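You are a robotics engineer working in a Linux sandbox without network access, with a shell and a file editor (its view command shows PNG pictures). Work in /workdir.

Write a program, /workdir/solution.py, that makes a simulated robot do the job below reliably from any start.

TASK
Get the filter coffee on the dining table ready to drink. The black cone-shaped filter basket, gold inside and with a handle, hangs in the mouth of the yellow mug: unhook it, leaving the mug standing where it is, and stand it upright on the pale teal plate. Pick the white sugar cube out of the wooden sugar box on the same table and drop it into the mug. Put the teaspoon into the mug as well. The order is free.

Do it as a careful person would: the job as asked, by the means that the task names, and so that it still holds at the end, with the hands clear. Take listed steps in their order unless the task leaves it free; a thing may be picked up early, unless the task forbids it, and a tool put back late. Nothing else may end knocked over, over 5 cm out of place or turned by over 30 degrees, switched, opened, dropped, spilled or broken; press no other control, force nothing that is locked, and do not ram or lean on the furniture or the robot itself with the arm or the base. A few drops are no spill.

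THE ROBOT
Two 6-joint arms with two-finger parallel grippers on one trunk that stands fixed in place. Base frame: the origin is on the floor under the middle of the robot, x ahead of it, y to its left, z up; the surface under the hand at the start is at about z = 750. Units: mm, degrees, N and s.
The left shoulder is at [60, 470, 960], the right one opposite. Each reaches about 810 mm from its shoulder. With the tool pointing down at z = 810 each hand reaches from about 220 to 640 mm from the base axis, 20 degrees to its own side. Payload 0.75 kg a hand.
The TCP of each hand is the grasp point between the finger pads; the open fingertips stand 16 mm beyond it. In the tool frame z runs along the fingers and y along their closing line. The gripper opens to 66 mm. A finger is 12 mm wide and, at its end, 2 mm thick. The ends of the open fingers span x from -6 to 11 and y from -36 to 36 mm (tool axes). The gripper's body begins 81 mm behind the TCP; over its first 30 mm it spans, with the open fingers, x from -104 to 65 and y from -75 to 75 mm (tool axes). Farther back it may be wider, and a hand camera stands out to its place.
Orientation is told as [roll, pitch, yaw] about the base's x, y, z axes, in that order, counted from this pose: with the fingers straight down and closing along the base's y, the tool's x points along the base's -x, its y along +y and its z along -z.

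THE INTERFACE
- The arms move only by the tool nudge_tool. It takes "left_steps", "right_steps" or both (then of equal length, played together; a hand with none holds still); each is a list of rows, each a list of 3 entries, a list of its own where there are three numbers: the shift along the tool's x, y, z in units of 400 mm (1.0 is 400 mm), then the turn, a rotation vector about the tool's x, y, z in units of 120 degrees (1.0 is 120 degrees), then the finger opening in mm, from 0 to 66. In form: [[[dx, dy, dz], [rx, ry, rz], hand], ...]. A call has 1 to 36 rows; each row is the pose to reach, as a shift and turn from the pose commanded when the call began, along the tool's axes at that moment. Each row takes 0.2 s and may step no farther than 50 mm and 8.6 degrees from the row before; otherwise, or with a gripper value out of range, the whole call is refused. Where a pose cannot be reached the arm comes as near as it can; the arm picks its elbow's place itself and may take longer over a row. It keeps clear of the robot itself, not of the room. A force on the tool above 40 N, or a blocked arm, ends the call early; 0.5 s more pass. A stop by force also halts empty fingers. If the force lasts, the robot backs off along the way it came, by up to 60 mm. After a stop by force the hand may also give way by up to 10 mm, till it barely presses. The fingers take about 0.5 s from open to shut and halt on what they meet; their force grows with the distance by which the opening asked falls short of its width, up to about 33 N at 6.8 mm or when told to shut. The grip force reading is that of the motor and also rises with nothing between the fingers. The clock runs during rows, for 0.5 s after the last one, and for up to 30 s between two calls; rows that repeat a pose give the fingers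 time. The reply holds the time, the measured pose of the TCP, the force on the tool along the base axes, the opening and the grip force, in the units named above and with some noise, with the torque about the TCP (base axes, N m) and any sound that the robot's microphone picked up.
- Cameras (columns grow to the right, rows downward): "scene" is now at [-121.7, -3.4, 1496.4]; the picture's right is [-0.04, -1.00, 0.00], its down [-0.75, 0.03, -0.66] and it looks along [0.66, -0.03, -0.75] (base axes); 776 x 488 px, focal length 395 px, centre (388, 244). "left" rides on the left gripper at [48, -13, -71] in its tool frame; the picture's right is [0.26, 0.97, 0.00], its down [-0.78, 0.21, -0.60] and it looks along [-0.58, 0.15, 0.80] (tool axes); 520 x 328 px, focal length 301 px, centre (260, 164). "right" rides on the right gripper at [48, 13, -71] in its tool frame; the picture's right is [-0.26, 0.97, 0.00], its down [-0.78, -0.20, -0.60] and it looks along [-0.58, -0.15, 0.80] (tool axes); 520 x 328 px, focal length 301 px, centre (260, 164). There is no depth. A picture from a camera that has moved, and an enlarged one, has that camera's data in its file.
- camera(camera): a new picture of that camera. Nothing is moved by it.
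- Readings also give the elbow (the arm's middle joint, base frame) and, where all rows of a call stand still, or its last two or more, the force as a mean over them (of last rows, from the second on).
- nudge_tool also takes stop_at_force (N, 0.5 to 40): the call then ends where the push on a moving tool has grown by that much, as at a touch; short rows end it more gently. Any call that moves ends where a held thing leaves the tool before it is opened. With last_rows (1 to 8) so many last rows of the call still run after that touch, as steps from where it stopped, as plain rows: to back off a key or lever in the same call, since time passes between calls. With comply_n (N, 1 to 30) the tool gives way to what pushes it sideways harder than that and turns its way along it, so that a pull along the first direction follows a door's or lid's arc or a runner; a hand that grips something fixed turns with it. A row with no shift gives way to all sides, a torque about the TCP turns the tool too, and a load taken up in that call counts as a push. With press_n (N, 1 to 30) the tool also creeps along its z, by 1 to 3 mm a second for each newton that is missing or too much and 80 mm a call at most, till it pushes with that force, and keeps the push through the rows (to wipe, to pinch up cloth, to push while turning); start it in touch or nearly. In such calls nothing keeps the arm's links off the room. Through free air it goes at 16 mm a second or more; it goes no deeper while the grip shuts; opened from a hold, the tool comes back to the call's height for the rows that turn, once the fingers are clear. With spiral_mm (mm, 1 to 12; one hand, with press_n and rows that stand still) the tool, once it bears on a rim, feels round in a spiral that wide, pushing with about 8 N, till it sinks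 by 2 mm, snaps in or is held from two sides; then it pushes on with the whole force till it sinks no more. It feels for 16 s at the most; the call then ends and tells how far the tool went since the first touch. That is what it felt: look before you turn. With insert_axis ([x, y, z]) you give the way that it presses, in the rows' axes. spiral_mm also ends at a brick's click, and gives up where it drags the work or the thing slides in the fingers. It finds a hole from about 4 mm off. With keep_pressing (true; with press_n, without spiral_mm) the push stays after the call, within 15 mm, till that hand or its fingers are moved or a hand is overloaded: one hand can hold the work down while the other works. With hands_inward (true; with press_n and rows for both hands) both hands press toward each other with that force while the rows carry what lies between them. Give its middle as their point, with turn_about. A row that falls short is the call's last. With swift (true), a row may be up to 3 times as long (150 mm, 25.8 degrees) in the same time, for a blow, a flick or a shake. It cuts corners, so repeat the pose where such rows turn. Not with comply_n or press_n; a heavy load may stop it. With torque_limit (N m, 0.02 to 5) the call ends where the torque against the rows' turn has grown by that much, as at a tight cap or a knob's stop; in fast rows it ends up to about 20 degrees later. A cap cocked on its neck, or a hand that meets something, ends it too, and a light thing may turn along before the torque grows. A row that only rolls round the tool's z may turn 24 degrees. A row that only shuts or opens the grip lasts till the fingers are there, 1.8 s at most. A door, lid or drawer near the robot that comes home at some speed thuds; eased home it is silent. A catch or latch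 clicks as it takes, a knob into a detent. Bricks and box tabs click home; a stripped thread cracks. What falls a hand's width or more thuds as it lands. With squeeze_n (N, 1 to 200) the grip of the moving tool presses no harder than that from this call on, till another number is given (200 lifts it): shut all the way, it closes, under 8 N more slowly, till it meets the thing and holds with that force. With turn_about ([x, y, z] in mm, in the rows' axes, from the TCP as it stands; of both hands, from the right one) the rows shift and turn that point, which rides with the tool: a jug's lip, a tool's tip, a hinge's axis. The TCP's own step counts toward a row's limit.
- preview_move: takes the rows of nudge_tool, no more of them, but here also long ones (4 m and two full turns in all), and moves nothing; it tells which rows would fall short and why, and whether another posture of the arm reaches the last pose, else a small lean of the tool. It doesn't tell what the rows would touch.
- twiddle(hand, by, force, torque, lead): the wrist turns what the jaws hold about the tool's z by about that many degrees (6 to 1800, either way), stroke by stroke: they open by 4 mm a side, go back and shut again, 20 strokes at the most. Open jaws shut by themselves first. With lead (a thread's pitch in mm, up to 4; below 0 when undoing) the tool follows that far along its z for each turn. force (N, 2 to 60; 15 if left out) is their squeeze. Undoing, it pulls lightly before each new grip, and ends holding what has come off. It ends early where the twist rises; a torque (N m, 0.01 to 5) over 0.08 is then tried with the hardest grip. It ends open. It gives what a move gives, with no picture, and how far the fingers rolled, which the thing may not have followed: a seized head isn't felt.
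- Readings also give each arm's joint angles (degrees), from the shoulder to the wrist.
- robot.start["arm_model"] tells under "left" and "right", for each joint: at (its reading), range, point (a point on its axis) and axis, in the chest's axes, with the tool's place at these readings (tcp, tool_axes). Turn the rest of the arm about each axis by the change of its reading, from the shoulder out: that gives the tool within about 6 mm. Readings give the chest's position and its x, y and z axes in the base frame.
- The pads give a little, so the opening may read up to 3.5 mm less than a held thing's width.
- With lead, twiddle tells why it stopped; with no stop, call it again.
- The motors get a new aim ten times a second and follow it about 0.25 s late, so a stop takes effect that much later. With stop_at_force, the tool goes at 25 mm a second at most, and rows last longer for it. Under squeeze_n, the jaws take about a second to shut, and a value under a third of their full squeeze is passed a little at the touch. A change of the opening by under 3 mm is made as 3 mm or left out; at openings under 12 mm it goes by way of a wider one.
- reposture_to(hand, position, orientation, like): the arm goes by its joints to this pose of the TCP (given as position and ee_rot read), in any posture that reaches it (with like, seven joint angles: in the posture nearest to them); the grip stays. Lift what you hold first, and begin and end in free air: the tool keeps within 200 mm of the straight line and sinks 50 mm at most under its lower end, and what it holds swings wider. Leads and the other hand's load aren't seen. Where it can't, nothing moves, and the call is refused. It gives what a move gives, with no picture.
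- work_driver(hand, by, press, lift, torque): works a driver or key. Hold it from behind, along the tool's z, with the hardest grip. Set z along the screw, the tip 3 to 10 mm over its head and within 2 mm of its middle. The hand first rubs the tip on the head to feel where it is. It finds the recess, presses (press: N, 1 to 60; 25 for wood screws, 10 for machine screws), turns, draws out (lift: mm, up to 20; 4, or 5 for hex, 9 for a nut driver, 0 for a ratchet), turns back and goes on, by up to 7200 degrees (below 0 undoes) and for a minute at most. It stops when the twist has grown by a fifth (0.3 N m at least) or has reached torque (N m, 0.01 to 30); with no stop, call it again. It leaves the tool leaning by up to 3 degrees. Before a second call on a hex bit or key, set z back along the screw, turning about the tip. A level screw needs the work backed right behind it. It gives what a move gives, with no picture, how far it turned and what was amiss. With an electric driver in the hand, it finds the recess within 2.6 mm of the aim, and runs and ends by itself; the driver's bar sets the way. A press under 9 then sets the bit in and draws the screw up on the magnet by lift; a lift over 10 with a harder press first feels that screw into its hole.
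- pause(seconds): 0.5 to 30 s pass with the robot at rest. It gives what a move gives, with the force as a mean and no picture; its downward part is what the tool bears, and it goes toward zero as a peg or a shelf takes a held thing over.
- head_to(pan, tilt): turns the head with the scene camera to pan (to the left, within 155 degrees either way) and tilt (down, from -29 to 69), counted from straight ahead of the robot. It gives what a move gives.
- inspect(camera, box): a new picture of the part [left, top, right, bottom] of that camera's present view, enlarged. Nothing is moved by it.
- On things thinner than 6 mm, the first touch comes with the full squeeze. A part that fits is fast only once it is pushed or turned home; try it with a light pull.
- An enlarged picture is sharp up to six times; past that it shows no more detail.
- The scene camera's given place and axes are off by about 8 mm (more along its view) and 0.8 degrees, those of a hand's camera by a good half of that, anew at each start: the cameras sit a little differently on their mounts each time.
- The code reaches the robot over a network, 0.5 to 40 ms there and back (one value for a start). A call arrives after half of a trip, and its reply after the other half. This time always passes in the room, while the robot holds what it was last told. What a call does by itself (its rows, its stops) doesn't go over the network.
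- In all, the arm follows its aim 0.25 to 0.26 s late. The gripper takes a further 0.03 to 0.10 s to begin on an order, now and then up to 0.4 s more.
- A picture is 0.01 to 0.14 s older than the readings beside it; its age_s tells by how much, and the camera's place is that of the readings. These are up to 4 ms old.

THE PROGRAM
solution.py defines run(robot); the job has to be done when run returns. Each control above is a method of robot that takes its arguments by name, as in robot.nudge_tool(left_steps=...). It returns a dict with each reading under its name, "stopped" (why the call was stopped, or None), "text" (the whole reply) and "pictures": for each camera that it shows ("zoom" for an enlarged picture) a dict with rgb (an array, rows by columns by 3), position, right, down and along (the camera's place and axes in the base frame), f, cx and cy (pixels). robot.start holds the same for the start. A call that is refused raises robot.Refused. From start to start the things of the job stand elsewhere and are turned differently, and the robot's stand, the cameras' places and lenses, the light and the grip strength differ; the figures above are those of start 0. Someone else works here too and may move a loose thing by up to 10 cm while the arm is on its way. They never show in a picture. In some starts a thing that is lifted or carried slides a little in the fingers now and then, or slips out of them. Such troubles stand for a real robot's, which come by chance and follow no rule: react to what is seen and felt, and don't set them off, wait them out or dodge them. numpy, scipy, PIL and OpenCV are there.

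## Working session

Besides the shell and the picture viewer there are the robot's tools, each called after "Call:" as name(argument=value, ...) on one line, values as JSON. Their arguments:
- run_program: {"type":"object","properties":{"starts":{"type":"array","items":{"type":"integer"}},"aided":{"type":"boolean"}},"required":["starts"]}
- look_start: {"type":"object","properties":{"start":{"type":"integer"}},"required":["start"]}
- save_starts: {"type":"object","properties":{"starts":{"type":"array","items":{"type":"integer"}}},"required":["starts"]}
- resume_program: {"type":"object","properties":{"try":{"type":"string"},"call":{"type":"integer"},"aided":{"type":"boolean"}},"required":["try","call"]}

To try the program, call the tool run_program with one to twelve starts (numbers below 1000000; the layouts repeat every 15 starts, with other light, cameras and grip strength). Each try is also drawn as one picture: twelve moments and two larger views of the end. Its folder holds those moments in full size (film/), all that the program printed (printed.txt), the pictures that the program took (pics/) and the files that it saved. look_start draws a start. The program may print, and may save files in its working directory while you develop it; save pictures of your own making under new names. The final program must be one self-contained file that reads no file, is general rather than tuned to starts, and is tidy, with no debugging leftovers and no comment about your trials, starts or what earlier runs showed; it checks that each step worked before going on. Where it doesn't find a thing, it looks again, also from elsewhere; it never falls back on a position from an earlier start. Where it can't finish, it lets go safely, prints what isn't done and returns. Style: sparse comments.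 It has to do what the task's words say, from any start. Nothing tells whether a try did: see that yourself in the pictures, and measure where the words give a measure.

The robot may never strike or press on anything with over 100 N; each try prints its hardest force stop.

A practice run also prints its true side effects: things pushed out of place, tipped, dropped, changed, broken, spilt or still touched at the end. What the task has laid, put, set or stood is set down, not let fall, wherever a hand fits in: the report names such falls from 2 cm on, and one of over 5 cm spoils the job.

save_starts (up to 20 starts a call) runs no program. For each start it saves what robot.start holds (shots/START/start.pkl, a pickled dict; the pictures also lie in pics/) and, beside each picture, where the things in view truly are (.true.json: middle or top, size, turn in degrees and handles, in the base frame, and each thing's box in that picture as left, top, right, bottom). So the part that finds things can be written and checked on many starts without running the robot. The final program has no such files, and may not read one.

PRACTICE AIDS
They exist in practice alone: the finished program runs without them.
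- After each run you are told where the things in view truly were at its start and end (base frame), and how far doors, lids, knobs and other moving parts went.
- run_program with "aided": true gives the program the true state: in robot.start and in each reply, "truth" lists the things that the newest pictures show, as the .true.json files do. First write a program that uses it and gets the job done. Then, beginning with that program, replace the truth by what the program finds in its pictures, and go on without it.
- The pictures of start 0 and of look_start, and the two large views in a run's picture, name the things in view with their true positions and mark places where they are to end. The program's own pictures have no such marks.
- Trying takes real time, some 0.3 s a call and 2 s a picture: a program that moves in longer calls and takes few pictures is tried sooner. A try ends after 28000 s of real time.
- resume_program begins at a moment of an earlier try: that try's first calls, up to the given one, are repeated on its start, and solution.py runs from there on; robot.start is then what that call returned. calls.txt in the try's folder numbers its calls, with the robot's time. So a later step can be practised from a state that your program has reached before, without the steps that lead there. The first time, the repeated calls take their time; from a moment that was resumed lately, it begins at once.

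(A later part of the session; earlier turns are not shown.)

```bash
cd /workdir; cat w/p5_job.py
```

```text
def hand_shape(arm, gap):
    """Points on the fingers, the camera and the gripper's body, from the middle of the fingertips."""
    depth = np.arange(0, 90, 7)
    thickness = np.minimum(2.3 + 0.42 * depth, 27)
    across, back = combinations((-4.5, 0, 5), (0, 6, 12))
    finger = np.r_[np.c_[across * (1 + back / 16), 0.1 * back, -back],
                   np.c_[np.interp(depth, (0, 52, 60, 70, 77), (5, 16, 24, 24, 16)), thickness, -depth],
                   np.c_[np.interp(depth, (0, 66, 77), (-4.5, -30, -24)), thickness, -depth]]
    rail = combinations((-24, 13), range(-75, 76, 15), (-90,)).T
    motor = combinations((-115, -70), (-25, 25), (-110, -145)).T
    camera = np.concatenate([ring(9, -84)[::8], *(ring(15, z)[::6] for z in range(-96, -170, -12))])
    body = np.r_[rail, motor, camera + [49, -12.5 * arm.sign, 0]]
    sides = np.repeat([0.5, -0.5, 0], [len(finger), len(finger), len(body)])
    return np.r_[finger, finger * [1, -1, 1], body] + np.multiply.outer(gap, np.outer(sides, LEFT))


class Hands:
    """Moves the arms among the things without touching them."""

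    def __init__(self, world):
        self.world, self.arms = world, world.arms
        self.loads = {arm: np.zeros((0, 3)) for arm in self.arms}

    def room(self, arm, tips, R, gap=None, ignore=()):
        """Least distance from the table and the things: of the hand with that gap, or of the hand as it is."""
        shape = hand_shape(arm, arm.gap if gap is None else gap)
        if gap is None and arm.holding:
            shape = np.r_[shape, self.loads[arm]]
        points = tips[..., None, :] + shape @ R.swapaxes(-1, -2)
        over_table = points[..., 2] - TABLE + np.maximum(0, 30 - norm(shape * [1, 0, 1]))
        return np.minimum(over_table, self.world.clearance(points, ignore)).min(-1)

    def risk(self, arm, tips, R, gap, ignore=()):
        """Near 0 for poses with room to spare, over 1 for those out of reach or in collision."""
        return np.exp(-arm.slack(arm.solve(tips, R)) / 5) + np.exp(-self.room(arm, tips, R, gap, ignore) / 5)

    def travel(self, arm, tip, R):
        """Swings the joints to a pose, on an arc high enough to clear the things."""
        goal = arm.solve(tip, R)
        share = np.linspace(0, 1, 200)[:, None]
        for hump in range(0, 36, 5):
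            path = arm.angles + share * (goal - arm.angles) + [0, hump, 0, 0, 0, 0] * np.sin(np.pi * share)
            tips, axes = arm.pose(path)
            room = self.room(arm, tips[::4], axes[::4])
            if room.min() > min(40, room[0] - 2, room[-1] - 2):
                break
        pace = np.maximum(norm(np.diff(tips, axis=0)) / (28 if arm.holding else 38),
                          norm(turn_vector(axes[1:] @ axes[:-1].swapaxes(1, 2))) / 7).cumsum()
        phase = np.linspace(0, 2 * np.pi, int(1.2 * pace[-1]) + 3)[1:]
        marks = pace[-1] * (phase - 0.35 * np.sin(phase)) / (2 * np.pi)
        return arm.follow(path[np.searchsorted(pace[:-1], marks) + 1])

    def withdraw(self, arm):
        """Lifts the hand until it is clear of everything."""
        for _ in range(5):
            tip, R = arm.pose()
            if self.room(arm, tip, R) > 35 and tip[2] > TABLE + 90:
                break
            ways = np.array([UP, unit(UP - R[:, 2]), -R[:, 2]]) * 45
            within_reach = arm.slack(arm.solve(tip + ways, np.array([R] * 3))) > -3
            arm.shift(ways[within_reach.argmax() if within_reach.any() else 2])

    def park(self, arm):
        tip = np.array([330, 400 * arm.sign, 1080.0])
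        for _ in range(2):
            self.withdraw(arm)
            if norm(arm.pose()[0] - tip) > 40:
                self.travel(arm, tip, leaning(0, 0))
        arm.realign()

    def outlook(self, arm, spot, toward):
        """Cost and pose from which a hand's camera sees a spot, as nearly as it can from that direction."""
        seat = self.world.cameras[arm].seat
        ray = unit([14, 0, 12] - seat)

        def pose(values):
            yaw, tilt, roll, distance = values.T
            R = leaning(bearing(spot - arm.shoulder) + yaw, tilt) @ turn(UP, roll)
            return spot - R @ seat - distance[..., None] * (R @ ray), R

        def cost(values):
            tips, R = pose(values)
            return (np.exp(-arm.slack(arm.solve(tips, R)) / 8) + np.exp(3 - self.room(arm, tips, R, 66) / 15)
                    + acos(R @ ray @ -unit(toward)) / 40 + norm((values[:, 2:] - [0, 290]) / [500, 200])**2)

        values, least = best_of(cost, (-70, -25, -180, 220), (70, 75, 180, 350), 1000)
        return least, *pose(values)

    def overlook(self, arm, spot, toward):
        cost, tip, R = self.outlook(arm, spot, toward)
        print("overlook", arm.side, cost, tip, arm.solve(tip, R))  # DEV
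        arm.opening = 66.0
        return cost < 1.5 and self.travel(arm, tip, R)

    def orient(self, arm):
        """Lets an arm find its errors by looking at things that the scene camera has found."""
        for thing in self.world.things[:4]:
            if thing.known:
                toward = UP + 0.6 * unit((arm.shoulder - thing.origin) * [1, 1, 0])
                if self.overlook(arm, thing.origin + UP * 20, toward) and self.world.survey(arm):
                    break
        self.park(arm)

    def peer(self, thing, spot, toward=UP):
        """Looks for a thing near a spot with the nearer hand's camera."""
        world, arm = self.world, min(self.arms, key=lambda arm: norm(arm.shoulder - spot))
        found = False
        if self.overlook(arm, spot, toward):
            world.survey(arm)
            found = world.see(world.hand_zoom(arm, spot[None], World.TILE), thing, [spot], World.TILE)
        self.park(arm)
        return found

    def seek(self, thing):
        """Looks for a thing with the scene camera and then from the hands, first round where it was."""
        world = self.world
        if thing is world.cube:
            if world.find(world.box):
                floor = world.box.origin + UP * Box.FLOOR
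                slants = UP + 0.3 * heading([45, -45, 135])
                if world.check(thing, floor) or any(self.peer(thing, floor, toward) for toward in slants):
                    return True
            world.find(world.spoon)  # so that its bowl is not taken for the cube
        last = np.r_[thing.origin[:2], TABLE]
        if world.find(thing):
            return True
        tiles = sorted(World.TILES, key=lambda spot: norm(spot - last))
        spots = np.array([last, *thing.hints, *(last + ring(100, 0)[::8]), *tiles])
        near_table = world.on_top(spots[:, None] + ring(60, 0)).any(1)
        return any(self.peer(thing, spot) for spot in spots[near_table])

    def close_in(self, arm, thing, tip, R, gap, standoffs, within=1.2):
        """Comes in along the fingers, steering by the hand's camera; gives the pose to grasp at, or None."""
        origin, axes = thing.frame()
        planned, offset, grasp = (tip, R), (tip - origin) @ axes, axes.T @ R
        arm.opening = float(gap)
        if not self.travel(arm, tip + R @ [0.2, 0, -1] * standoffs[0], R):
            return None
        for standoff in standoffs[1:]:
            if not self.world.confirm(arm, thing):
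                return None
            origin, axes = thing.frame()
            tip, R = origin + axes @ offset, axes @ grasp
            if norm(tip - planned[0]) > 12 or norm(turn_vector(R @ planned[1].T)) > 12:
                return None
            if not arm.steer(tip - standoff * R[:, 2], R, within + standoff / 12):
                return None
        return tip, R

    def take(self, arm, thing, bulk, widths, lift):
        """Shuts the fingers and lifts, if what they meet is as wide as the thing; tells whether it is held."""
        if not widths[0] < arm.grip(0) < widths[1]:
            arm.grip(widths[1] + 12)
            return False
        tip, R = arm.pose()
        self.loads[arm] = (thing.placed(bulk[::3]) - tip) @ R
        thing.known = False
        return arm.shift(lift, step=9) and arm.holding

    def put_back(self, arm, tip, R):
        self.withdraw(arm)
        self.travel(arm, tip - 80 * R[:, 2], R)
        arm.steer(tip + UP * 8, R, within=3, step=10)
        arm.touch_down(tip[2] - 18)

    def let_go(self, arm, gap, away=None):
        if arm.opening == 0:
            arm.grip(gap)
        if arm.pose()[0][2] < TABLE + 230:
            arm.shift(-65 * arm.pose()[1][:, 2] if away is None else away)
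        self.park(arm)

    def abandon(self):
        """Sets down whatever is held where it is."""
        for arm in self.arms:
            with contextlib.suppress(arm.robot.Refused):
                if arm.holding:
                    arm.touch_down(TABLE, step=6)
                self.let_go(arm, 40)


class Job:
    BASKET_GAP, SPOON_GAP = 44, 30
    SPOON_HOLD = 104  # from the end of the bowl to the fingers
    TRIES = 8

    def __init__(self, robot):
        self.world = World(robot)
        self.hands, self.arms = Hands(self.world), self.world.arms
        self.cube_tries = []
        self.undone = ["basket onto the plate", "sugar cube into the mug", "teaspoon into the mug"]

    @staticmethod
    def rim_pinches():
        """Ways to pinch the basket's wall, in its own frame: fingertips, tool axes and the fingers' slant."""
        tilt, side, azimuth = combinations(range(15, 56, 5), (-1, 1), range(0, 360, 10))
        outward, along = heading(azimuth), heading(azimuth + 90 * side)
        down = -UP * cos(Basket.SLOPE) - outward * sin(Basket.SLOPE)
        z = down * cos(tilt)[:, None] + along * sin(tilt)[:, None]
        x = down * sin(tilt)[:, None] - along * cos(tilt)[:, None]
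        tips = outward * Basket.RIM + UP * Basket.HEIGHT + down * 10 + z * (11 / cos(tilt))[:, None]
        return tips, np.stack([x, np.cross(z, x), z], -1), tilt * side

    def pinch_risks(self, arm, origin, axes):
        tips, R, _ = self.rim_pinches()
        tips, R = origin + tips @ axes.T, axes @ R
        return tips, R, np.max([self.hands.risk(arm, tips + shift, R, self.BASKET_GAP, [self.world.basket])
                                for shift in (0, UP * 40, -85 * R[..., 2])], 0)

    def carry_basket(self, arm, slant):
        """Carries the pinched basket to just above the plate; gives the pose to set it down at, or None."""
        hands, (tip, R) = self.hands, arm.pose()
        tips, axes, risks = self.pinch_risks(arm, self.world.plate.origin + UP * Plate.WELL, np.eye(3))
        costs = risks + norm(arm.solve(tips, axes) - arm.angles) / 400 + 10 * (self.rim_pinches()[2] != slant)
        goals = [(tips[i], axes[i]) for i in np.argsort(costs)[:12] if costs[i] < 1.5]
        for (goal, upright), level in itertools.product(goals, (0.3, 0.45, 0.6, 1)):
            hover = goal + UP * 28
            way, turns = line((tip, R), (np.r_[hover[:2], tip[2]], upright), 20)
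            way[:, 2] = np.interp(np.linspace(0, 1, len(way)), (level, level + 0.35), (tip[2], hover[2]))
            if arm.slack(arm.solve(way, turns)).min() > 0 and hands.room(arm, way, turns).min() > 12:
                return arm.glide(*zip(way, turns), (hover, upright), step=28) and (goal, upright)
        for goal, upright in goals[:1]:  # no low, straight way, as when it lies on its side
            hands.withdraw(arm)
            return hands.travel(arm, goal + UP * 70, upright) and arm.shift(-40 * UP) and (goal, upright)
        return None

    def stand_basket(self, arm, slant):
        plate = self.world.plate
        for _ in range(self.TRIES):
            aimed_at = plate.origin
            goal = arm.holding and self.carry_basket(arm, slant)
            if not goal:
                return False
            if not self.world.check(plate) or norm(plate.origin - aimed_at) < 12:
                arm.steer(goal[0] + UP * 10, goal[1], within=4, step=8)
                return arm.touch_down(goal[0][2] - 20)
        return False

    def move_basket(self):
        basket, (on_rim, _, slants), plans = self.world.basket, self.rim_pinches(), []
        if not basket.handle.any():
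            self.hands.peer(basket, basket.placed(UP * 40), basket.frame()[1][:, 2])
        at_handle = unit(on_rim * [1, 1, 0]) @ basket.handle > cos(35)
        for arm in self.arms:
            tips, axes, risks = self.pinch_risks(arm, *basket.frame())
            at_plate = self.pinch_risks(arm, self.world.plate.origin + UP * Plate.WELL, np.eye(3))[2]
            risks = np.maximum(risks + at_handle, [at_plate[slants == slant].min() for slant in slants])
            i = np.argmin(risks + abs(slants) / 150)
            plans.append((risks[i], arm, tips[i], axes[i], slants[i]))
        risk, arm, tip, R, slant = min(plans, key=lambda plan: plan[0])
        print("basket plan", basket.handle, arm.side, risk, slant, tip, arm.solve(tip, R))  # DEV
        if risk > 1:
            return False
        home = self.hands.close_in(arm, basket, tip, R, self.BASKET_GAP, (85, 45, 0, 0), within=2.5)
        stood = (home and self.hands.take(arm, basket, Basket.BULK, (1.2, 9), UP * 35)
                 and self.stand_basket(arm, slant))
        if arm.holding and not stood:
            self.hands.put_back(arm, *home)
        self.hands.let_go(arm, self.BASKET_GAP)
        basket.handle = Basket.handle
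        return stood

    def place_basket(self):
        basket, plate, stood = self.world.basket, self.world.plate, False
        for attempt in range(self.TRIES + 1):
            if not (self.hands.seek(basket) and self.hands.seek(plate)):
                return False
            off_middle = norm(basket.origin - plate.origin - UP * Plate.WELL)
            if stood and off_middle < 22 and basket.frame()[1][2, 2] > cos(6):
                return True
            if attempt < self.TRIES and self.hands.seek(self.world.mug):
                stood = self.move_basket()
        return False

    def into_mug(self, arm, plan):
        """Brings the load into the mouth of the mug, following the mug if it has moved."""
        world, hands, mug = self.world, self.hands, self.world.mug
        for _ in range(self.TRIES):
            hands.withdraw(arm)
            aimed_at = mug.origin
            risk, tip, R, above = plan()
            print("mug plan", arm.side, risk, tip, arm.solve(tip, R))  # DEV
            if risk > 1 or not (arm.holding and hands.travel(arm, above, R) and arm.holding):
                return False
            if not world.check(mug):
                hands.park(arm)
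                if not world.find(mug) or norm(mug.origin - aimed_at) < 10 and not hands.travel(arm, above, R):
                    return False
            shift = mug.origin - aimed_at
            if norm(shift) < 10:
                return (arm.steer(above + shift, R, within=5) and arm.holding
                        and arm.steer(tip + shift, R, within=4, step=10) and arm.holding)
        return False

    def drop_plan(self, arm):
        mug, risk = self.world.mug, self.hands.risk
        yaw, tilt = combinations(bearing(mug.origin - arm.shoulder) + np.arange(-40, 41, 10), range(10, 61, 5))
        R, tip = leaning(yaw, tilt), mug.origin + UP * (Mug.HEIGHT + 3)
        tips = np.tile(tip, (len(R), 1))
        risks = np.maximum(risk(arm, tips, R, 30, [mug]), risk(arm, tips + UP * 45, R, 30))
        i = np.argmin(risks + tilt / 300)
        return risks[i], tip, R[i], tip + UP * 45

    def awkwardness(self, arm, tips, R):
        """Cost of poses at the cube for being hard to reach, for hiding it from the camera and for having failed."""
        world, top = self.world, self.world.cube.origin + UP * Cube.HEIGHT
        slack = np.minimum(*(arm.slack(arm.solve(tips - back * R[..., 2], R)) for back in (0, 100)))
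        eyes = tips + R @ (world.cameras[arm].seat - [0, 0, 40])
        hidden = world.clearance(top + np.linspace(0.1, 0.6, 9)[:, None, None] * (eyes - top)).min(0) < 3
        repeats = sum(np.exp(-(norm(tips - tip) / 20)**2 - (norm(turn_vector(R @ tried.T)) / 12)**2)
                      for tip, tried in self.cube_tries)
        return np.exp(-slack / 5) + 0.2 * hidden + 0.3 * repeats

    def cube_pinch(self, arm):
        """Cost, pose and gap of the pinch on the cube that best keeps off the walls round it."""
        world, (origin, axes) = self.world, self.world.cube.frame()

        def pinch(values):
            yaw, tilt, lean, gap = values.T[:4]
            R = turn(heading(yaw), lean) @ leaning(yaw, tilt)
            return origin + (turn(UP, yaw) @ values[..., 4:, None])[..., 0], R, gap

        def cost(values):
            yaw, tilt, lean, _, along, across, height = values.T
            tips, R, gap = pinch(values)
            points, shut = (tips[:, None] + hand_shape(arm, width) @ R.swapaxes(1, 2) for width in (gap, 0))
            over_floor = 3 * (points - origin)[..., 2] + 2
            room = np.min([world.clearance(points), world.box.distance(shut), world.cube.distance(points), over_floor],
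                          (0, 2))
            unevenness = np.c_[wrap(yaw - bearing(axes[:, 0]), 90) / 45, lean / 45, (tilt - 15) / 120, along / 10,
                               across / 20, (height + Cube.HALF * sin(abs(lean)) - 4.5) / 9]
            return np.exp(-room / 3) + self.awkwardness(arm, tips, R) + norm(unevenness)**2

        values, least = min((best_of(cost, (yaw - 45, -35, -25, 21, -4, -5, 3), (yaw + 45, 55, 25, 34, 4, 5, 8), 800)
                             for yaw in bearing(axes[:, 0]) + np.arange(0, 360, 90)), key=lambda best: best[1])
        print("cube plan", arm.side, least, values)  # DEV
        return least, *pinch(values)

    def cube_rake(self, arm, pull):
        """Cost, pose and gap with one fingertip just over the cube and room to pull it that way."""
        world, origin = self.world, self.world.cube.origin

        def pose(values):
            yaw, tilt, lean, spread = values.T[:4]
            R = turn(heading(yaw), lean) @ leaning(yaw, tilt)
            lowest = np.stack([np.clip(-20 * R[..., 2, 0], -4.5, 4.5), spread / 2, 0 * spread], -1)
            return origin + values[..., 4:] - (R @ lowest[..., None])[..., 0], R, abs(spread) + 1

        def cost(values):
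            tips, R, gap = pose(values)
            points = tips[:, None] + hand_shape(arm, gap) @ R.swapaxes(1, 2) - UP * 4
            room = np.min([world.clearance(points + share * pull) for share in (0, 0.3, 0.6, 1)]
                          + [(points - origin)[..., 2] + 2], (0, 2))
            unevenness = values[:, [1, 2, 4, 5]] / [200, 90, 8, 8]
            return np.exp(-room / 3) + self.awkwardness(arm, tips, R) + norm(unevenness)**2

        height = Cube.HEIGHT + 4
        values, least = min((best_of(cost, (yaw - 90, -55, -25, -65, -5, -5, height), (yaw + 90, 55, 25, 65, 5, 5, height))
                             for yaw in (0, 180)), key=lambda best: best[1])
        print("rake plan", arm.side, least, values, pull)  # DEV
        return least, *pose(values)

    def free_cube(self, arm, pinch_cost):
        """Draws the cube away from the walls of the box, if that is easier than the pinch; tells whether it tried."""
        world, cube, (origin, axes) = self.world, self.world.cube, self.world.box.frame()
        place = ((cube.origin - origin) @ axes)[:2]
        pull = axes[:, :2] @ (place.clip(35 - Box.INNER, Box.INNER - 35) - place)
        if not world.boxed(cube, cube.origin) or norm(pull) < 8:
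            return False
        cost, tip, R, gap = self.cube_rake(arm, pull)
        if cost > min(pinch_cost, 2):
            return False
        self.cube_tries.append((tip, R))
        if self.hands.close_in(arm, cube, tip, R, gap, (95, 55, 22, 0)) and arm.touch_down(tip[2] - 18):
            arm.shift(pull - 3 * UP, step=4)
            arm.shift(8 * UP)
        self.hands.let_go(arm, gap)
        return True

    def move_cube(self):
        cube, plans = self.world.cube, []
        for arm in self.arms:
            cost, tip, R, gap = self.cube_pinch(arm)
            plans.append((max(cost, self.drop_plan(arm)[0]), arm, tip, R, gap))
        cost, arm, tip, R, gap = min(plans, key=lambda plan: plan[0])
        if cost > 0.8 and self.free_cube(arm, cost) or cost > 3.5:
            return False
        self.cube_tries.append((tip, R))
        home = self.hands.close_in(arm, cube, tip, R, gap, (95, 55, 22, 0))
        dropped = (home and self.hands.take(arm, cube, Cube.BODY, (8, 18), -70 * R[:, 2])
                   and self.into_mug(arm, lambda: self.drop_plan(arm)))
        if arm.holding and not dropped:
            self.hands.put_back(arm, *home)
        if not cube.known:
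            self.world.belief[cube.name] = [*arm.pose()[0][:2], TABLE, 0, 0, 0]
        self.hands.let_go(arm, 30 if dropped else gap)
        return dropped

    def place_cube(self):
        """Coffee hides the cube: it counts as in if it was held down to the mouth and does not lie beside the mug."""
        world = self.world
        for _ in range(self.TRIES):
            if not (self.hands.seek(world.mug) and self.hands.seek(world.cube)):
                return False
            if self.move_cube() and not world.check(world.cube, world.mug.origin):
                return True
        return False

    def dip_plan(self, arm, to_bowl):
        """Best pose to let go of the spoon in the mug, given the spoon's direction in the tool's axes."""
        mug = self.world.mug.origin
        yaw, tilt, roll = combinations(bearing(mug - arm.shoulder) + np.arange(-60, 61, 10), range(20, 81, 4),
                                       range(-180, 180, 15))
        R = leaning(yaw, tilt) @ turn(UP, roll)
        R = R[(R @ to_bowl)[:, 2] < -sin(66)]
        way = R @ to_bowl
        steep = -way[:, 2:]
        tips = mug + UP * 55 - way * (self.SPOON_HOLD - 27 / steep)
        above = tips - way * (Mug.HEIGHT - 3) / steep
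        stations = tips - UP * 15, above, tips + UP * 35
        risks = np.max([self.hands.risk(arm, station, R, self.SPOON_GAP) for station in stations], 0)
        i = np.argmin(risks + abs(acos(steep[:, 0]) - 14) / 100)
        return risks[i], tips[i], R[i], above[i]

    def spoon_pinches(self, arm, origin, yaw, hold, flip, slant):
        """Poses just over the spoon's handle, with the fingers slanting toward its bowl, and their risks."""
        R = leaning(yaw + flip, slant * cos(flip))
        tips = origin + heading(yaw) * np.expand_dims(Spoon.LENGTH / 2 - hold, -1) + UP * 9
        return tips, R, np.max([self.hands.risk(arm, tips + shift, R, self.SPOON_GAP)
                                for shift in (-7 * UP, UP * 55, -80 * R[..., 2])], 0)

    def spoon_plan(self, arm):
        """Cost and pose of the best pinch on the spoon; if it is unfit for dipping, a pose to lay it anew at."""
        origin, axes = self.world.spoon.frame()
        hold, flip, slant = grips = combinations((self.SPOON_HOLD, 85, 62), (0, 180), range(-42, 43, 6))
        tips, R, risks = self.spoon_pinches(arm, origin, bearing(axes[:, 0]), *grips)
        unfit = (hold < self.SPOON_HOLD) | (slant < 0)
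        i = np.argmin(risks + unfit + abs(slant - 28) / 150 - flip / 1800)
        print("spoon plan", arm.side, risks[i], grips[:, i], arm.solve(tips[i], R[i]))  # DEV
        if unfit[i]:
            risk, handier = self.handier_place(arm, grips[:, i])
            return 0.9 + max(risks[i], risk), tips[i], R[i], handier
        risk = max(risks[i], self.dip_plan(arm, axes[:, 0] @ R[i])[0])
        return risk + abs(slant[i] - 28) / 150, tips[i], R[i], None

    def handier_place(self, arm, grip):
        """Risk and pose of laying the held spoon on free table top so that it can be pinched for dipping."""
        world, (way, yaw) = self.world, combinations(range(0, 360, 20), range(0, 360, 20))
        spots = world.mug.origin + 170 * heading(way)
        tips, R, risks = self.spoon_pinches(arm, spots, yaw, *grip)
        risks += np.minimum(*(self.spoon_pinches(arm, spots, yaw, self.SPOON_HOLD, flip, 28)[2] for flip in (0, 180)))
        around = spots[:, None] + ring(Spoon.LENGTH / 2 + 15, 0)
        risks += (world.clearance(around).min(1) < 0) + 2 * (1 - world.on_top(around).min(1))
        i = risks.argmin()
        return risks[i], (tips[i], R[i])

    def move_spoon(self):
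        spoon, hands = self.world.spoon, self.hands
        arm, cost, tip, R, handier = min(((arm, *self.spoon_plan(arm)) for arm in self.arms), key=lambda plan: plan[1])
        if cost > 2:
            return False
        dipped = False
        home = hands.close_in(arm, spoon, tip, R, self.SPOON_GAP, (80, 40, 10, 0))
        if home and arm.touch_down(TABLE - 10):
            to_bowl = spoon.frame()[1][:, 0] @ arm.pose()[1]
            dipped = (hands.take(arm, spoon, Spoon.BODY, (3, 16), UP * 70) and not handier
                      and self.into_mug(arm, lambda: self.dip_plan(arm, to_bowl)))
            if dipped:
                arm.touch_down(arm.pose()[0][2] - 15, step=3.5)
            elif arm.holding:
                hands.put_back(arm, *(handier or home))
        hands.let_go(arm, 36, UP * 50)
        return dipped

    def place_spoon(self):
        world = self.world
        for _ in range(self.TRIES):
            if not (self.hands.seek(world.spoon) and self.hands.seek(world.mug)):
                return False
            before = world.mouth()
            dipped = self.move_spoon()
            if dipped:
                world.robot.pause(seconds=15)  # for spoon and cube to come to rest
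            if not world.spoon.known and self.hands.seek(world.mug):
                change = abs(world.mouth() - before)
                print("mouth", [(change > k).sum() for k in (0.08, 0.12, 0.2)])  # DEV
                if (change > 0.12).sum() > 100 and (dipped or not world.find(world.spoon)):
                    return True
        return False

    def do(self):
        for arm in self.arms:
            self.hands.park(arm)
        self.world.face_table()
        for thing in self.world.things[:4]:
            self.world.find(thing)
        for arm in self.arms:
            self.hands.orient(arm)
        for step, name in zip((self.place_basket, self.place_cube, self.place_spoon), list(self.undone)):
            if step():
                self.undone.remove(name)
            elif step == self.place_basket and self.world.basket.origin[2] > TABLE + 50:
                break


def run(robot):
    job = Job(robot)
    try:
        job.do()
    except robot.Refused as refusal:
        print("Stopped by a refused call:", refusal)
        job.hands.abandon()
    print("Not done: " + ", ".join(job.undone) if job.undone else "Done.")
```

```bash
cd /workdir; cat w/p1_math.py w/p2_arm.py w/p3_things.py
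```

```text
"""Lifts the filter basket off the mug onto the plate, then puts sugar cube and teaspoon into the mug.

Lengths are in mm, angles in degrees, places in the base frame.
"""
import contextlib
import itertools

import cv2
import numpy as np
from scipy.spatial.transform import Rotation

AHEAD, LEFT, UP = np.eye(3)
TABLE = 750.0
DOWNWARD = np.diag([-1.0, 1.0, -1.0])
TIP = np.array([2.7, 0.0, 16.0])  # middle of the fingertips, from the TCP


def norm(v):
    return np.linalg.norm(v, axis=-1)


def unit(v):
    return v / np.maximum(norm(v), 1e-9)[..., None]


def sin(angle):
    return np.sin(np.radians(angle))


def cos(angle):
    return np.cos(np.radians(angle))


def atan(y, x):
    return np.degrees(np.arctan2(y, x))


def acos(value):
    return np.degrees(np.arccos(np.clip(value, -1, 1)))


def wrap(angle, period=360):
    return (angle + period / 2) % period - period / 2


def heading(angle):
    return np.stack([cos(angle), sin(angle), np.zeros(np.shape(angle))], -1)


def bearing(v):
    return atan(v[..., 1], v[..., 0])


def turn(axis, angle=1.0):
    vector = np.asarray(angle, float)[..., None] * axis
    return Rotation.from_rotvec(vector.reshape(-1, 3), degrees=True).as_matrix().reshape(vector.shape + (3,))


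def turn_vector(R):
    return Rotation.from_matrix(R).as_rotvec(degrees=True)


def leaning(yaw, tilt):
    """Tool axes with the fingers leaning from straight down toward the heading yaw."""
    return turn(UP, yaw) @ turn(-LEFT, tilt) @ DOWNWARD


def combinations(*choices):
    return np.array(list(itertools.product(*choices)), float).T


def level_grid(xs, ys, height=0.0):
    return np.stack(np.meshgrid(xs, ys, [height]), -1)[:, :, 0]


def line(start, end, step, swing=7.0):
    """Places and axes along the straight way from one pose to another, without the first."""
    (p0, R0), (p1, R1) = start, end
    whole = turn_vector(R1 @ R0.T)
    count = int(max(1, np.ceil(norm(p1 - p0) / step), np.ceil(norm(whole) / swing)))
    share = np.arange(1, count + 1) / count
    return p0 + share[:, None] * (p1 - p0), turn(whole, share) @ R0


def best_of(cost, low, high, count=2500):
    """Random search for the values within bounds that cost least; gives them and their cost."""
    chance, low, high = np.random.default_rng(0), np.array(low, float), np.array(high, float)
    trials = chance.uniform(low, high, (count, len(low)))
    for spread in (0.12, 0.08, 0.04, 0.02, 0.01, 0.005):
        best = trials[np.argsort(cost(trials))[:25]]
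        trials = np.r_[best, chance.normal(best.repeat(20, 0), spread * (high - low)).clip(low, high)]
    costs = cost(trials)
    return trials[costs.argmin()], costs.min()


class Belief:
    """Joint Gaussian estimate of the places of the things and the errors of arms and cameras."""

    def __init__(self):
        self.mean, self.cov, self.part = np.zeros(0), np.zeros((0, 0)), {}

    def __getitem__(self, name):
        return self.mean[self.part[name]]

    def __setitem__(self, name, value):
        self.mean[self.part[name]] = value

    def add(self, name, spread):
        self.part[name] = len(self.mean) + np.arange(len(spread))
        self.mean, self.cov = np.pad(self.mean, (0, len(spread))), np.pad(self.cov, (0, len(spread)))
        self.loosen(name, spread)

    def loosen(self, name, spread):
        self.cov[self.part[name], self.part[name]] += np.square(spread)

    def restart(self, name, value, spread):
        self[name], self.cov[self.part[name]], self.cov[:, self.part[name]] = value, 0, 0
        self.loosen(name, spread)

    def state(self):
        return self.mean.copy(), self.cov.copy()

    def linearise(self, measure, names):
        value = measure()
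        slopes = np.zeros((len(value), len(self.mean)))
        for i in np.concatenate([self.part[name] for name in names]):
            self.mean[i] += 0.01
            slopes[:, i] = (measure() - value) / 0.01
            self.mean[i] -= 0.01
        return value, slopes

    def update(self, prior, misfits, names):
        """One step of an iterated Kalman update, for misfits in units of their noise."""
        (mean, cov), (value, slopes) = prior, self.linearise(misfits, names)
        self.cov = np.linalg.solve(np.eye(len(mean)) + cov @ slopes.T @ slopes, cov)
        self.mean = mean + self.cov @ slopes.T @ (slopes @ (self.mean - mean) - value)


class Arm:
    """Moves the middle of the fingertips to true poses, allowing for wrong readings and joint friction."""

    UPPER, FORE = 305.9, 300.0
    FROM_WRIST = TIP + [0, 0, 200]
    PLAY = np.array([0.14, 0, 0.4, 0.1, 0.15, 0.1])
    TOUCH = 15  # N of upward force, more than the joints' friction accounts for
    FLANGE = np.array([[0.0, 0, 1], [0, 1, 0], [-1, 0, 0]])

    def __init__(self, robot, side, belief):
        self.robot, self.side, self.belief = robot, side, belief
        self.sign = 1 if side == "left" else -1
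        self.shoulder = np.array([60.0, 470.0 * self.sign, 960.0])
        belief.add(side, [2, 2, 2, 3, 2, 3])  # shift of the tips, offsets of the wrist's joints
        self.note(robot.start)
        self.aim, self.sense, self.adrift = self.read, np.zeros(6), False
        self.opening = min(66.0, self.gap)

    def note(self, reply):
        R = Rotation.from_euler("xyz", reply[self.side + "_ee_rot"], degrees=True).as_matrix() @ DOWNWARD
        self.read = reply[self.side + "_position"] + R @ TIP, R
        self.angles = self.joints(*self.read)
        self.gap, self.reply = reply[self.side + "_finger_gap"], reply

    def joints(self, tip, R):
        wrist = tip - R @ self.FROM_WRIST - self.shoulder
        stretch, swing = norm(wrist), bearing(wrist)
        lift = 90 - acos(wrist[..., 2] / stretch)
        lift += acos((self.UPPER**2 + stretch**2 - self.FORE**2) / (2 * self.UPPER * stretch))
        elbow = -acos((stretch**2 - self.UPPER**2 - self.FORE**2) / (2 * self.UPPER * self.FORE))
        hand = turn(LEFT, lift + elbow) @ turn(UP, -swing) @ R @ self.FLANGE.T
        return np.stack([swing, lift, elbow, atan(hand[..., 1, 0], -hand[..., 2, 0]), acos(hand[..., 0, 0]),
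                         atan(hand[..., 0, 1], hand[..., 0, 2])], -1)

    def forward(self, angles):
        swing, lift, elbow, twist, bend, roll = np.moveaxis(angles, -1, 0)
        upper = turn(UP, swing) @ turn(-LEFT, lift)
        fore = upper @ turn(-LEFT, elbow)
        R = fore @ turn(AHEAD, twist) @ turn(LEFT, bend) @ turn(AHEAD, roll) @ self.FLANGE
        return self.shoulder + self.UPPER * upper[..., 0] + self.FORE * fore[..., 0] + R @ self.FROM_WRIST, R

    def errors(self):
        """Shift of the arm and offsets of its joints. The readings allow for part of what the wrist's offsets do."""
        *shift, twist, bend, roll = self.belief[self.side]
        return shift + np.array([3.5 * bend, -twist, 0]), np.array([-0.3 * twist, 0, 0, twist, bend, roll])

    def pose(self, angles=None):
        """True place of the fingertips and true tool axes at these readings of the joints."""
        shift, offsets = self.errors()
        tip, R = self.forward((self.angles if angles is None else angles) + offsets)
        return tip + shift, R

    def solve(self, tip, R):
        """Readings of the joints at a true pose."""
        shift, offsets = self.errors()
        return self.joints(tip - shift, R) - offsets

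    @staticmethod
    def slack(angles):
        """How far the joints are inside their useful ranges; negative outside."""
        swing, lift, elbow, twist, bend, roll = np.moveaxis(angles, -1, 0)
        return np.min([150 - abs(swing), 8 * (lift - 9), 125 - lift, -20 - elbow, 148 + elbow, 105 - abs(twist),
                       bend - 12, 120 - bend, 168 - abs(roll)], 0)

    def command(self, poses, **options):
        """Runs through poses as they are given; tells whether the arm ran to the end."""
        stations = [self.aim] + list(poses)
        fine = [pose for a, b in zip(stations, stations[1:]) for pose in zip(*line(a, b, 44, 8))]
        for first in range(0, len(fine), 36):
            part, (tip0, R0) = fine[first:first + 36], self.aim
            rows = [[((R0.T @ (tip - R @ TIP - tip0) + TIP) / 400).tolist(), (turn_vector(R0.T @ R) / 120).tolist(),
                     self.opening] for tip, R in part]
            reply = self.robot.nudge_tool(**{self.side + "_steps": rows}, **options)
            before, self.aim = self.read[0], part[-1]
            self.note(reply)
            self.belief.loosen(self.side, np.sqrt(norm(self.read[0] - before) / 100) * np.repeat([0.7, 0.08], 3))
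            if reply["stopped"] or "out of reach" in reply["text"]:
                self.aim, self.sense, self.adrift = self.read, np.zeros(6), True
                return False
        return True

    def realign(self):
        """After a move that ended early, makes sure that the commanded pose is the present one."""
        if self.adrift:
            place, angles, like = (self.reply[self.side + key] for key in ("_position", "_ee_rot", "_joint angles"))
            self.aim, self.sense, self.adrift = self.read, np.zeros(6), False
            with contextlib.suppress(self.robot.Refused):
                self.note(self.robot.reposture_to(hand=self.side, position=place, orientation=angles, like=like))

    def follow(self, path):
        """Runs through rows of joint angles, leading each joint by the play that its friction leaves."""
        lead, rows = self.joints(*self.aim) - self.angles, []
        for before, angles in zip([self.angles, *path], path):
            sense = np.where(abs(angles - before) > 0.07, np.sign(angles - before), self.sense)
            lead = lead + self.PLAY * (sense - self.sense) / 2
            lever = (self.UPPER * cos(angles[1]) + self.FORE * cos(angles[1] + angles[2])) / 560
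            lifting = 0.3 + 1.6 * lever**2
            if norm(angles - self.angles) > 30:
                lead = np.r_[0, lifting if sense[1] > 0 else -0.1, np.zeros(4)] + self.PLAY * sense / 2
            elif sense[1] != self.sense[1]:
                lead[1] = lifting if sense[1] > 0 else -0.1
            self.sense = sense
            rows.append(angles + lead)
        return self.command(zip(*self.forward(np.array(rows + rows[-1:]))))

    def glide(self, *stations, step=20):
        """Goes through true poses in straight lines."""
        stations = (self.pose(),) + stations
        return self.follow(np.concatenate([self.solve(*line(a, b, step)) for a, b in zip(stations, stations[1:])]))

    def shift(self, by, step=12):
        tip, R = self.pose()
        return self.glide((tip + by, R), step=step)

    def steer(self, tip, R, within=1.5, step=15):
        """Goes to a pose in a straight line and corrects what is missing; fails if something holds the hand up."""
        for _ in range(4):
            miss = tip - self.pose()[0]
            if norm(miss) < within or self.pressing and miss[2] < 0:
                break
            if not self.glide((tip, R), step=step):
                return False
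        return norm(tip - self.pose()[0]) < within + 4

    def touch_down(self, lowest, step=2.5):
        """Sinks in short steps, to that height at the most, until it bears on something; then eases off."""
        stalls = 0
        seq = []  # DEV
        while stalls < 2 and not self.pressing:
            height = self.pose()[0][2]
            if height < lowest or not self.shift(-step * UP):
                print("touch none", sys._getframe(1).f_code.co_name, np.array(seq))  # DEV
                return False
            stalls = stalls + 1 if height - self.pose()[0][2] < 0.35 * step else 0
            seq.append(height - self.pose()[0][2])  # DEV
        print("touch", sys._getframe(1).f_code.co_name, round(self.pose()[0][2] - lowest, 1), np.array(seq))  # DEV
        return self.command([(self.aim[0] + UP * 1.6 * step, self.aim[1])])

    def grip(self, opening):
        self.opening = float(opening)
        if not self.command([self.aim] * 2):
            self.command([self.aim] * 2)
        return self.gap

    @property
    def holding(self):
        return self.opening == 0 and self.gap > 1.2

    @property
    def pressing(self):
        return self.reply[self.side + "_ft_force"][2] > self.TOUCH


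# Weights of log red, green and blue that give a step of about 1 into a thing across a clear edge.
ANY, LIGHT, DARK, YELLOW, TEAL, WOOD = range(6)
CONTRASTS = np.array([[3, 3, 3], [3, 3, 3], [-1, -1, -1], [2, 2, -4], [-16, 8, 8], [7, 0, -7]], np.float32)


def ring(radius, height):
    return heading(np.arange(0, 360, 7.5)) * radius + UP * height


def rectangle(half, height):
    return np.array([[1, 1, 0], [-1, 1, 0], [-1, -1, 0], [1, -1, 0]]) * np.r_[half, 0] + UP * height


def silhouette(points, eye):
    toward = unit(eye - points.mean(0))
    right = unit(np.cross([0.01, 0.02, 1], toward))
    seen = (points - eye) @ np.c_[right, np.cross(toward, right), -toward]
    flat = seen[:, :2] / np.maximum(seen[:, 2:], 1)
    return points[cv2.convexHull(flat.astype(np.float32), returnPoints=False)[:, 0]]


def trace(corners, count, contrast):
    """Evenly spaced rows of point, direction and contrast, anticlockwise round a closed line."""
    steps = corners - np.roll(corners, 1, 0)
    ends = norm(steps).cumsum()
    marks = (np.arange(count) + 0.5) * ends[-1] / count
    i = np.searchsorted(ends, marks)
    return np.c_[corners[i] - unit(steps[i]) * (ends[i] - marks)[:, None], unit(steps[i]), np.full(count, contrast)]


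def solid_distance(beside, above):
    return np.where((beside > 0) & (above > 0), np.hypot(beside, above), np.maximum(beside, above))


def cylinder_distance(points, radius, top):
    return solid_distance(norm(points[..., :2]) - radius, points[..., 2] - top)


class Thing:
    """A thing of known shape. Its place in the belief is the middle of its foot, two leans and a heading."""

    SPREAD = 40, 40, 0.5, 0.3, 0.3, 20
    STEP, SYMMETRY, YAW_STEP = 3, 1, 1  # of the search
    ROUGH = 0.8  # error of the outline
    SHOWN, PROOF = 0.2, 0.5  # share of the outline that must be in view, and of that on edges
    STRICTER = 0.08, 0  # by how much both are higher when it is sought afresh

    def __init__(self, belief):
        self.name, self.belief, self.known = type(self).__name__.lower(), belief, False
        self.hints = []  # spots that looked somewhat like it when it was not found
        belief.add(self.name, self.SPREAD)

    def frame(self, place=None):
        place = self.belief[self.name] if place is None else place
        return place[:3], turn(np.r_[place[3:5], 0]) @ turn(UP, place[5])

    @property
    def origin(self):
        return self.belief[self.name][:3]

    def rests(self, spot):
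        """Places and leans in which it may lie at a spot."""
        return [[*spot, 0, 0]]

    def examine(self, view):
        """Learns from a picture what the outline does not tell."""

    def placed(self, points):
        origin, R = self.frame()
        return origin + points @ R.T

    def distance(self, points):
        origin, R = self.frame()
        return self.own_distance((points - origin) @ R)

    def outline(self, eye, place=None, every=1):
        """Points on the edges that show from there and their directions, in its own frame, and their contrasts."""
        origin, R = self.frame(place)
        rows = np.concatenate(self.edges((eye - origin) @ R))[every // 2::every]
        return rows[:, :3], rows[:, 3:6], rows[:, 6].astype(int)


class Basket(Thing):
    HEIGHT, RIM, FOOT, SLOPE = 80.5, 58.2, 42.2, 12
    BODY = np.r_[ring(59.5, HEIGHT), ring(FOOT, 0)]
    BULK = np.r_[BODY, ring(92, 30)]  # with the handle pointing any way
    SPREAD, STRICTER = (40, 40, 3, 4, 4, 0), (0.4, 0.12)
    handle = np.zeros(3)  # the way it points, in the basket's own frame; zero while unknown

    def examine(self, view):
        """The handle is where a black rivet shows in the gold wall."""
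        outward, (origin, R) = heading(np.arange(0, 360, 2)), self.frame()
        wall = outward * 54.3 + UP * 70
        pixels = view.project(self.placed(np.array([wall - 2 * UP, wall, wall + 2 * UP])))
        shown = sample(view.open, pixels).min(0)
        gold = sample(view.logs @ CONTRASTS[YELLOW], pixels).mean(0) * shown
        inward = UP * sin(self.SLOPE) - outward * cos(self.SLOPE)
        facing = (unit((view.camera()[0] - origin) @ R - wall) * inward).sum(1) > 0.25
        dip = (np.minimum(np.roll(gold, 4), np.roll(gold, -4)) - gold) * shown * facing
        if dip.max() > 0.6:
            self.handle = outward[dip.argmax()]

    def rests(self, spot):
        upright = [[*spot[:2], TABLE + height, 0, 0] for height in (Mug.HEIGHT, Plate.WELL)]
        return upright + [[*spot[:2], TABLE + self.FOOT * sin(lean), lean * cos(way), lean * sin(way)]
                          for lean in (26, 52, 90 - self.SLOPE) for way in range(0, 360, 780 // lean)]

    def edges(self, eye):
        mouth = [trace(ring(56.8, self.HEIGHT), 108, YELLOW)] * int(eye[2] > self.HEIGHT)
        return trace(silhouette(self.BODY, eye), 84, DARK), *mouth

    def own_distance(self, points):
        return cylinder_distance(points, 92, self.HEIGHT)


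class Mug(Thing):
    HEIGHT, RADIUS = 92, 37.5
    BODY = np.r_[ring(RADIUS, HEIGHT - 1), ring(RADIUS, 3)]
    PROOF = 0.42

    def edges(self, eye):
        return trace(silhouette(self.BODY, eye), 108, YELLOW), trace(ring(36, self.HEIGHT), 48, ANY)

    def own_distance(self, points):
        """The handle may point any way: its circle is to be shunned, but is no bar."""
        handle = cylinder_distance(points, 74, 78)
        return np.minimum(cylinder_distance(points, self.RADIUS, self.HEIGHT), np.maximum(handle, 3 + handle / 12))


class Plate(Thing):
    HEIGHT, WELL, RADIUS = 14.6, 6, 95
    BODY = ring(RADIUS, HEIGHT)

    def edges(self, eye):
        return [trace(self.BODY, 144, TEAL)]

    def own_distance(self, points):
        return cylinder_distance(points, self.RADIUS, self.HEIGHT)


class Box(Thing):
    HEIGHT, FLOOR = 54, 6
    OUTER, INNER = np.array([84.5, 54.1]), np.array([80, 48.6])
    BODY, MOUTH = np.r_[rectangle(OUTER, HEIGHT), rectangle(OUTER, 0)], rectangle(INNER, HEIGHT)
    STEP, SYMMETRY, YAW_STEP = 4, 180, 5

    def edges(self, eye):
        mouth = trace(self.MOUTH, 72, ANY)
        overhanging = np.cross(mouth[:, 3:6], eye - mouth[:, :3])[:, 2] < 0
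        return trace(silhouette(self.BODY, eye), 108, WOOD), mouth[overhanging]

    def own_distance(self, points):
        return solid_distance(abs((abs(points[..., :2]) - self.INNER).max(-1) - 8) - 8, points[..., 2] - self.HEIGHT)


class Cube(Thing):
    """In place of leans it has two shares by which its sides are shorter, as when it lies on a narrow face."""

    HEIGHT, HALF = 12, 8
    SPREAD = 40, 40, 0.5, 0.1, 0.1, 20
    BODY = np.r_[rectangle([HALF, HALF], HEIGHT), rectangle([HALF, HALF], 0)]
    STEP, SYMMETRY, YAW_STEP = 1.5, 90, 10
    ROUGH, SHOWN, PROOF, STRICTER = 0.4, 0.55, 0.6, (0.08, 0.05)

    def placed(self, points):
        less = self.belief[self.name][3:5]
        return super().placed(points * np.r_[1 - less, 1 + less.sum() * 2 * self.HALF / self.HEIGHT])

    def edges(self, eye):
        return trace(silhouette(self.BODY, eye), 48, ANY), trace(rectangle([7.6, 7.6], self.HEIGHT - 0.4), 48, LIGHT)

    def own_distance(self, points):
        return solid_distance((abs(points[..., :2]) - self.HALF).max(-1), points[..., 2] - self.HEIGHT)


class Spoon(Thing):
    HEIGHT, LENGTH = 7, 131
    BOWL = ring([20.2, 13, 0], 6.6) + [45.2, 0, 0]
    HANDLE = np.array([[25, -2.8], [25, 2.8], [-56, 5.7], [-65.5, 4.5], [-65.5, -4.5], [-56, -5.7]])
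    HANDLE = np.c_[HANDLE, np.full(6, 2.3)]
    BODY = np.r_[BOWL, HANDLE]
    STEP, SYMMETRY, YAW_STEP = 2, 360, 4
    ROUGH, PROOF = 0.5, 0.7

    def edges(self, eye):
        return trace(self.BOWL, 54, ANY), trace(self.HANDLE, 96, ANY)
```

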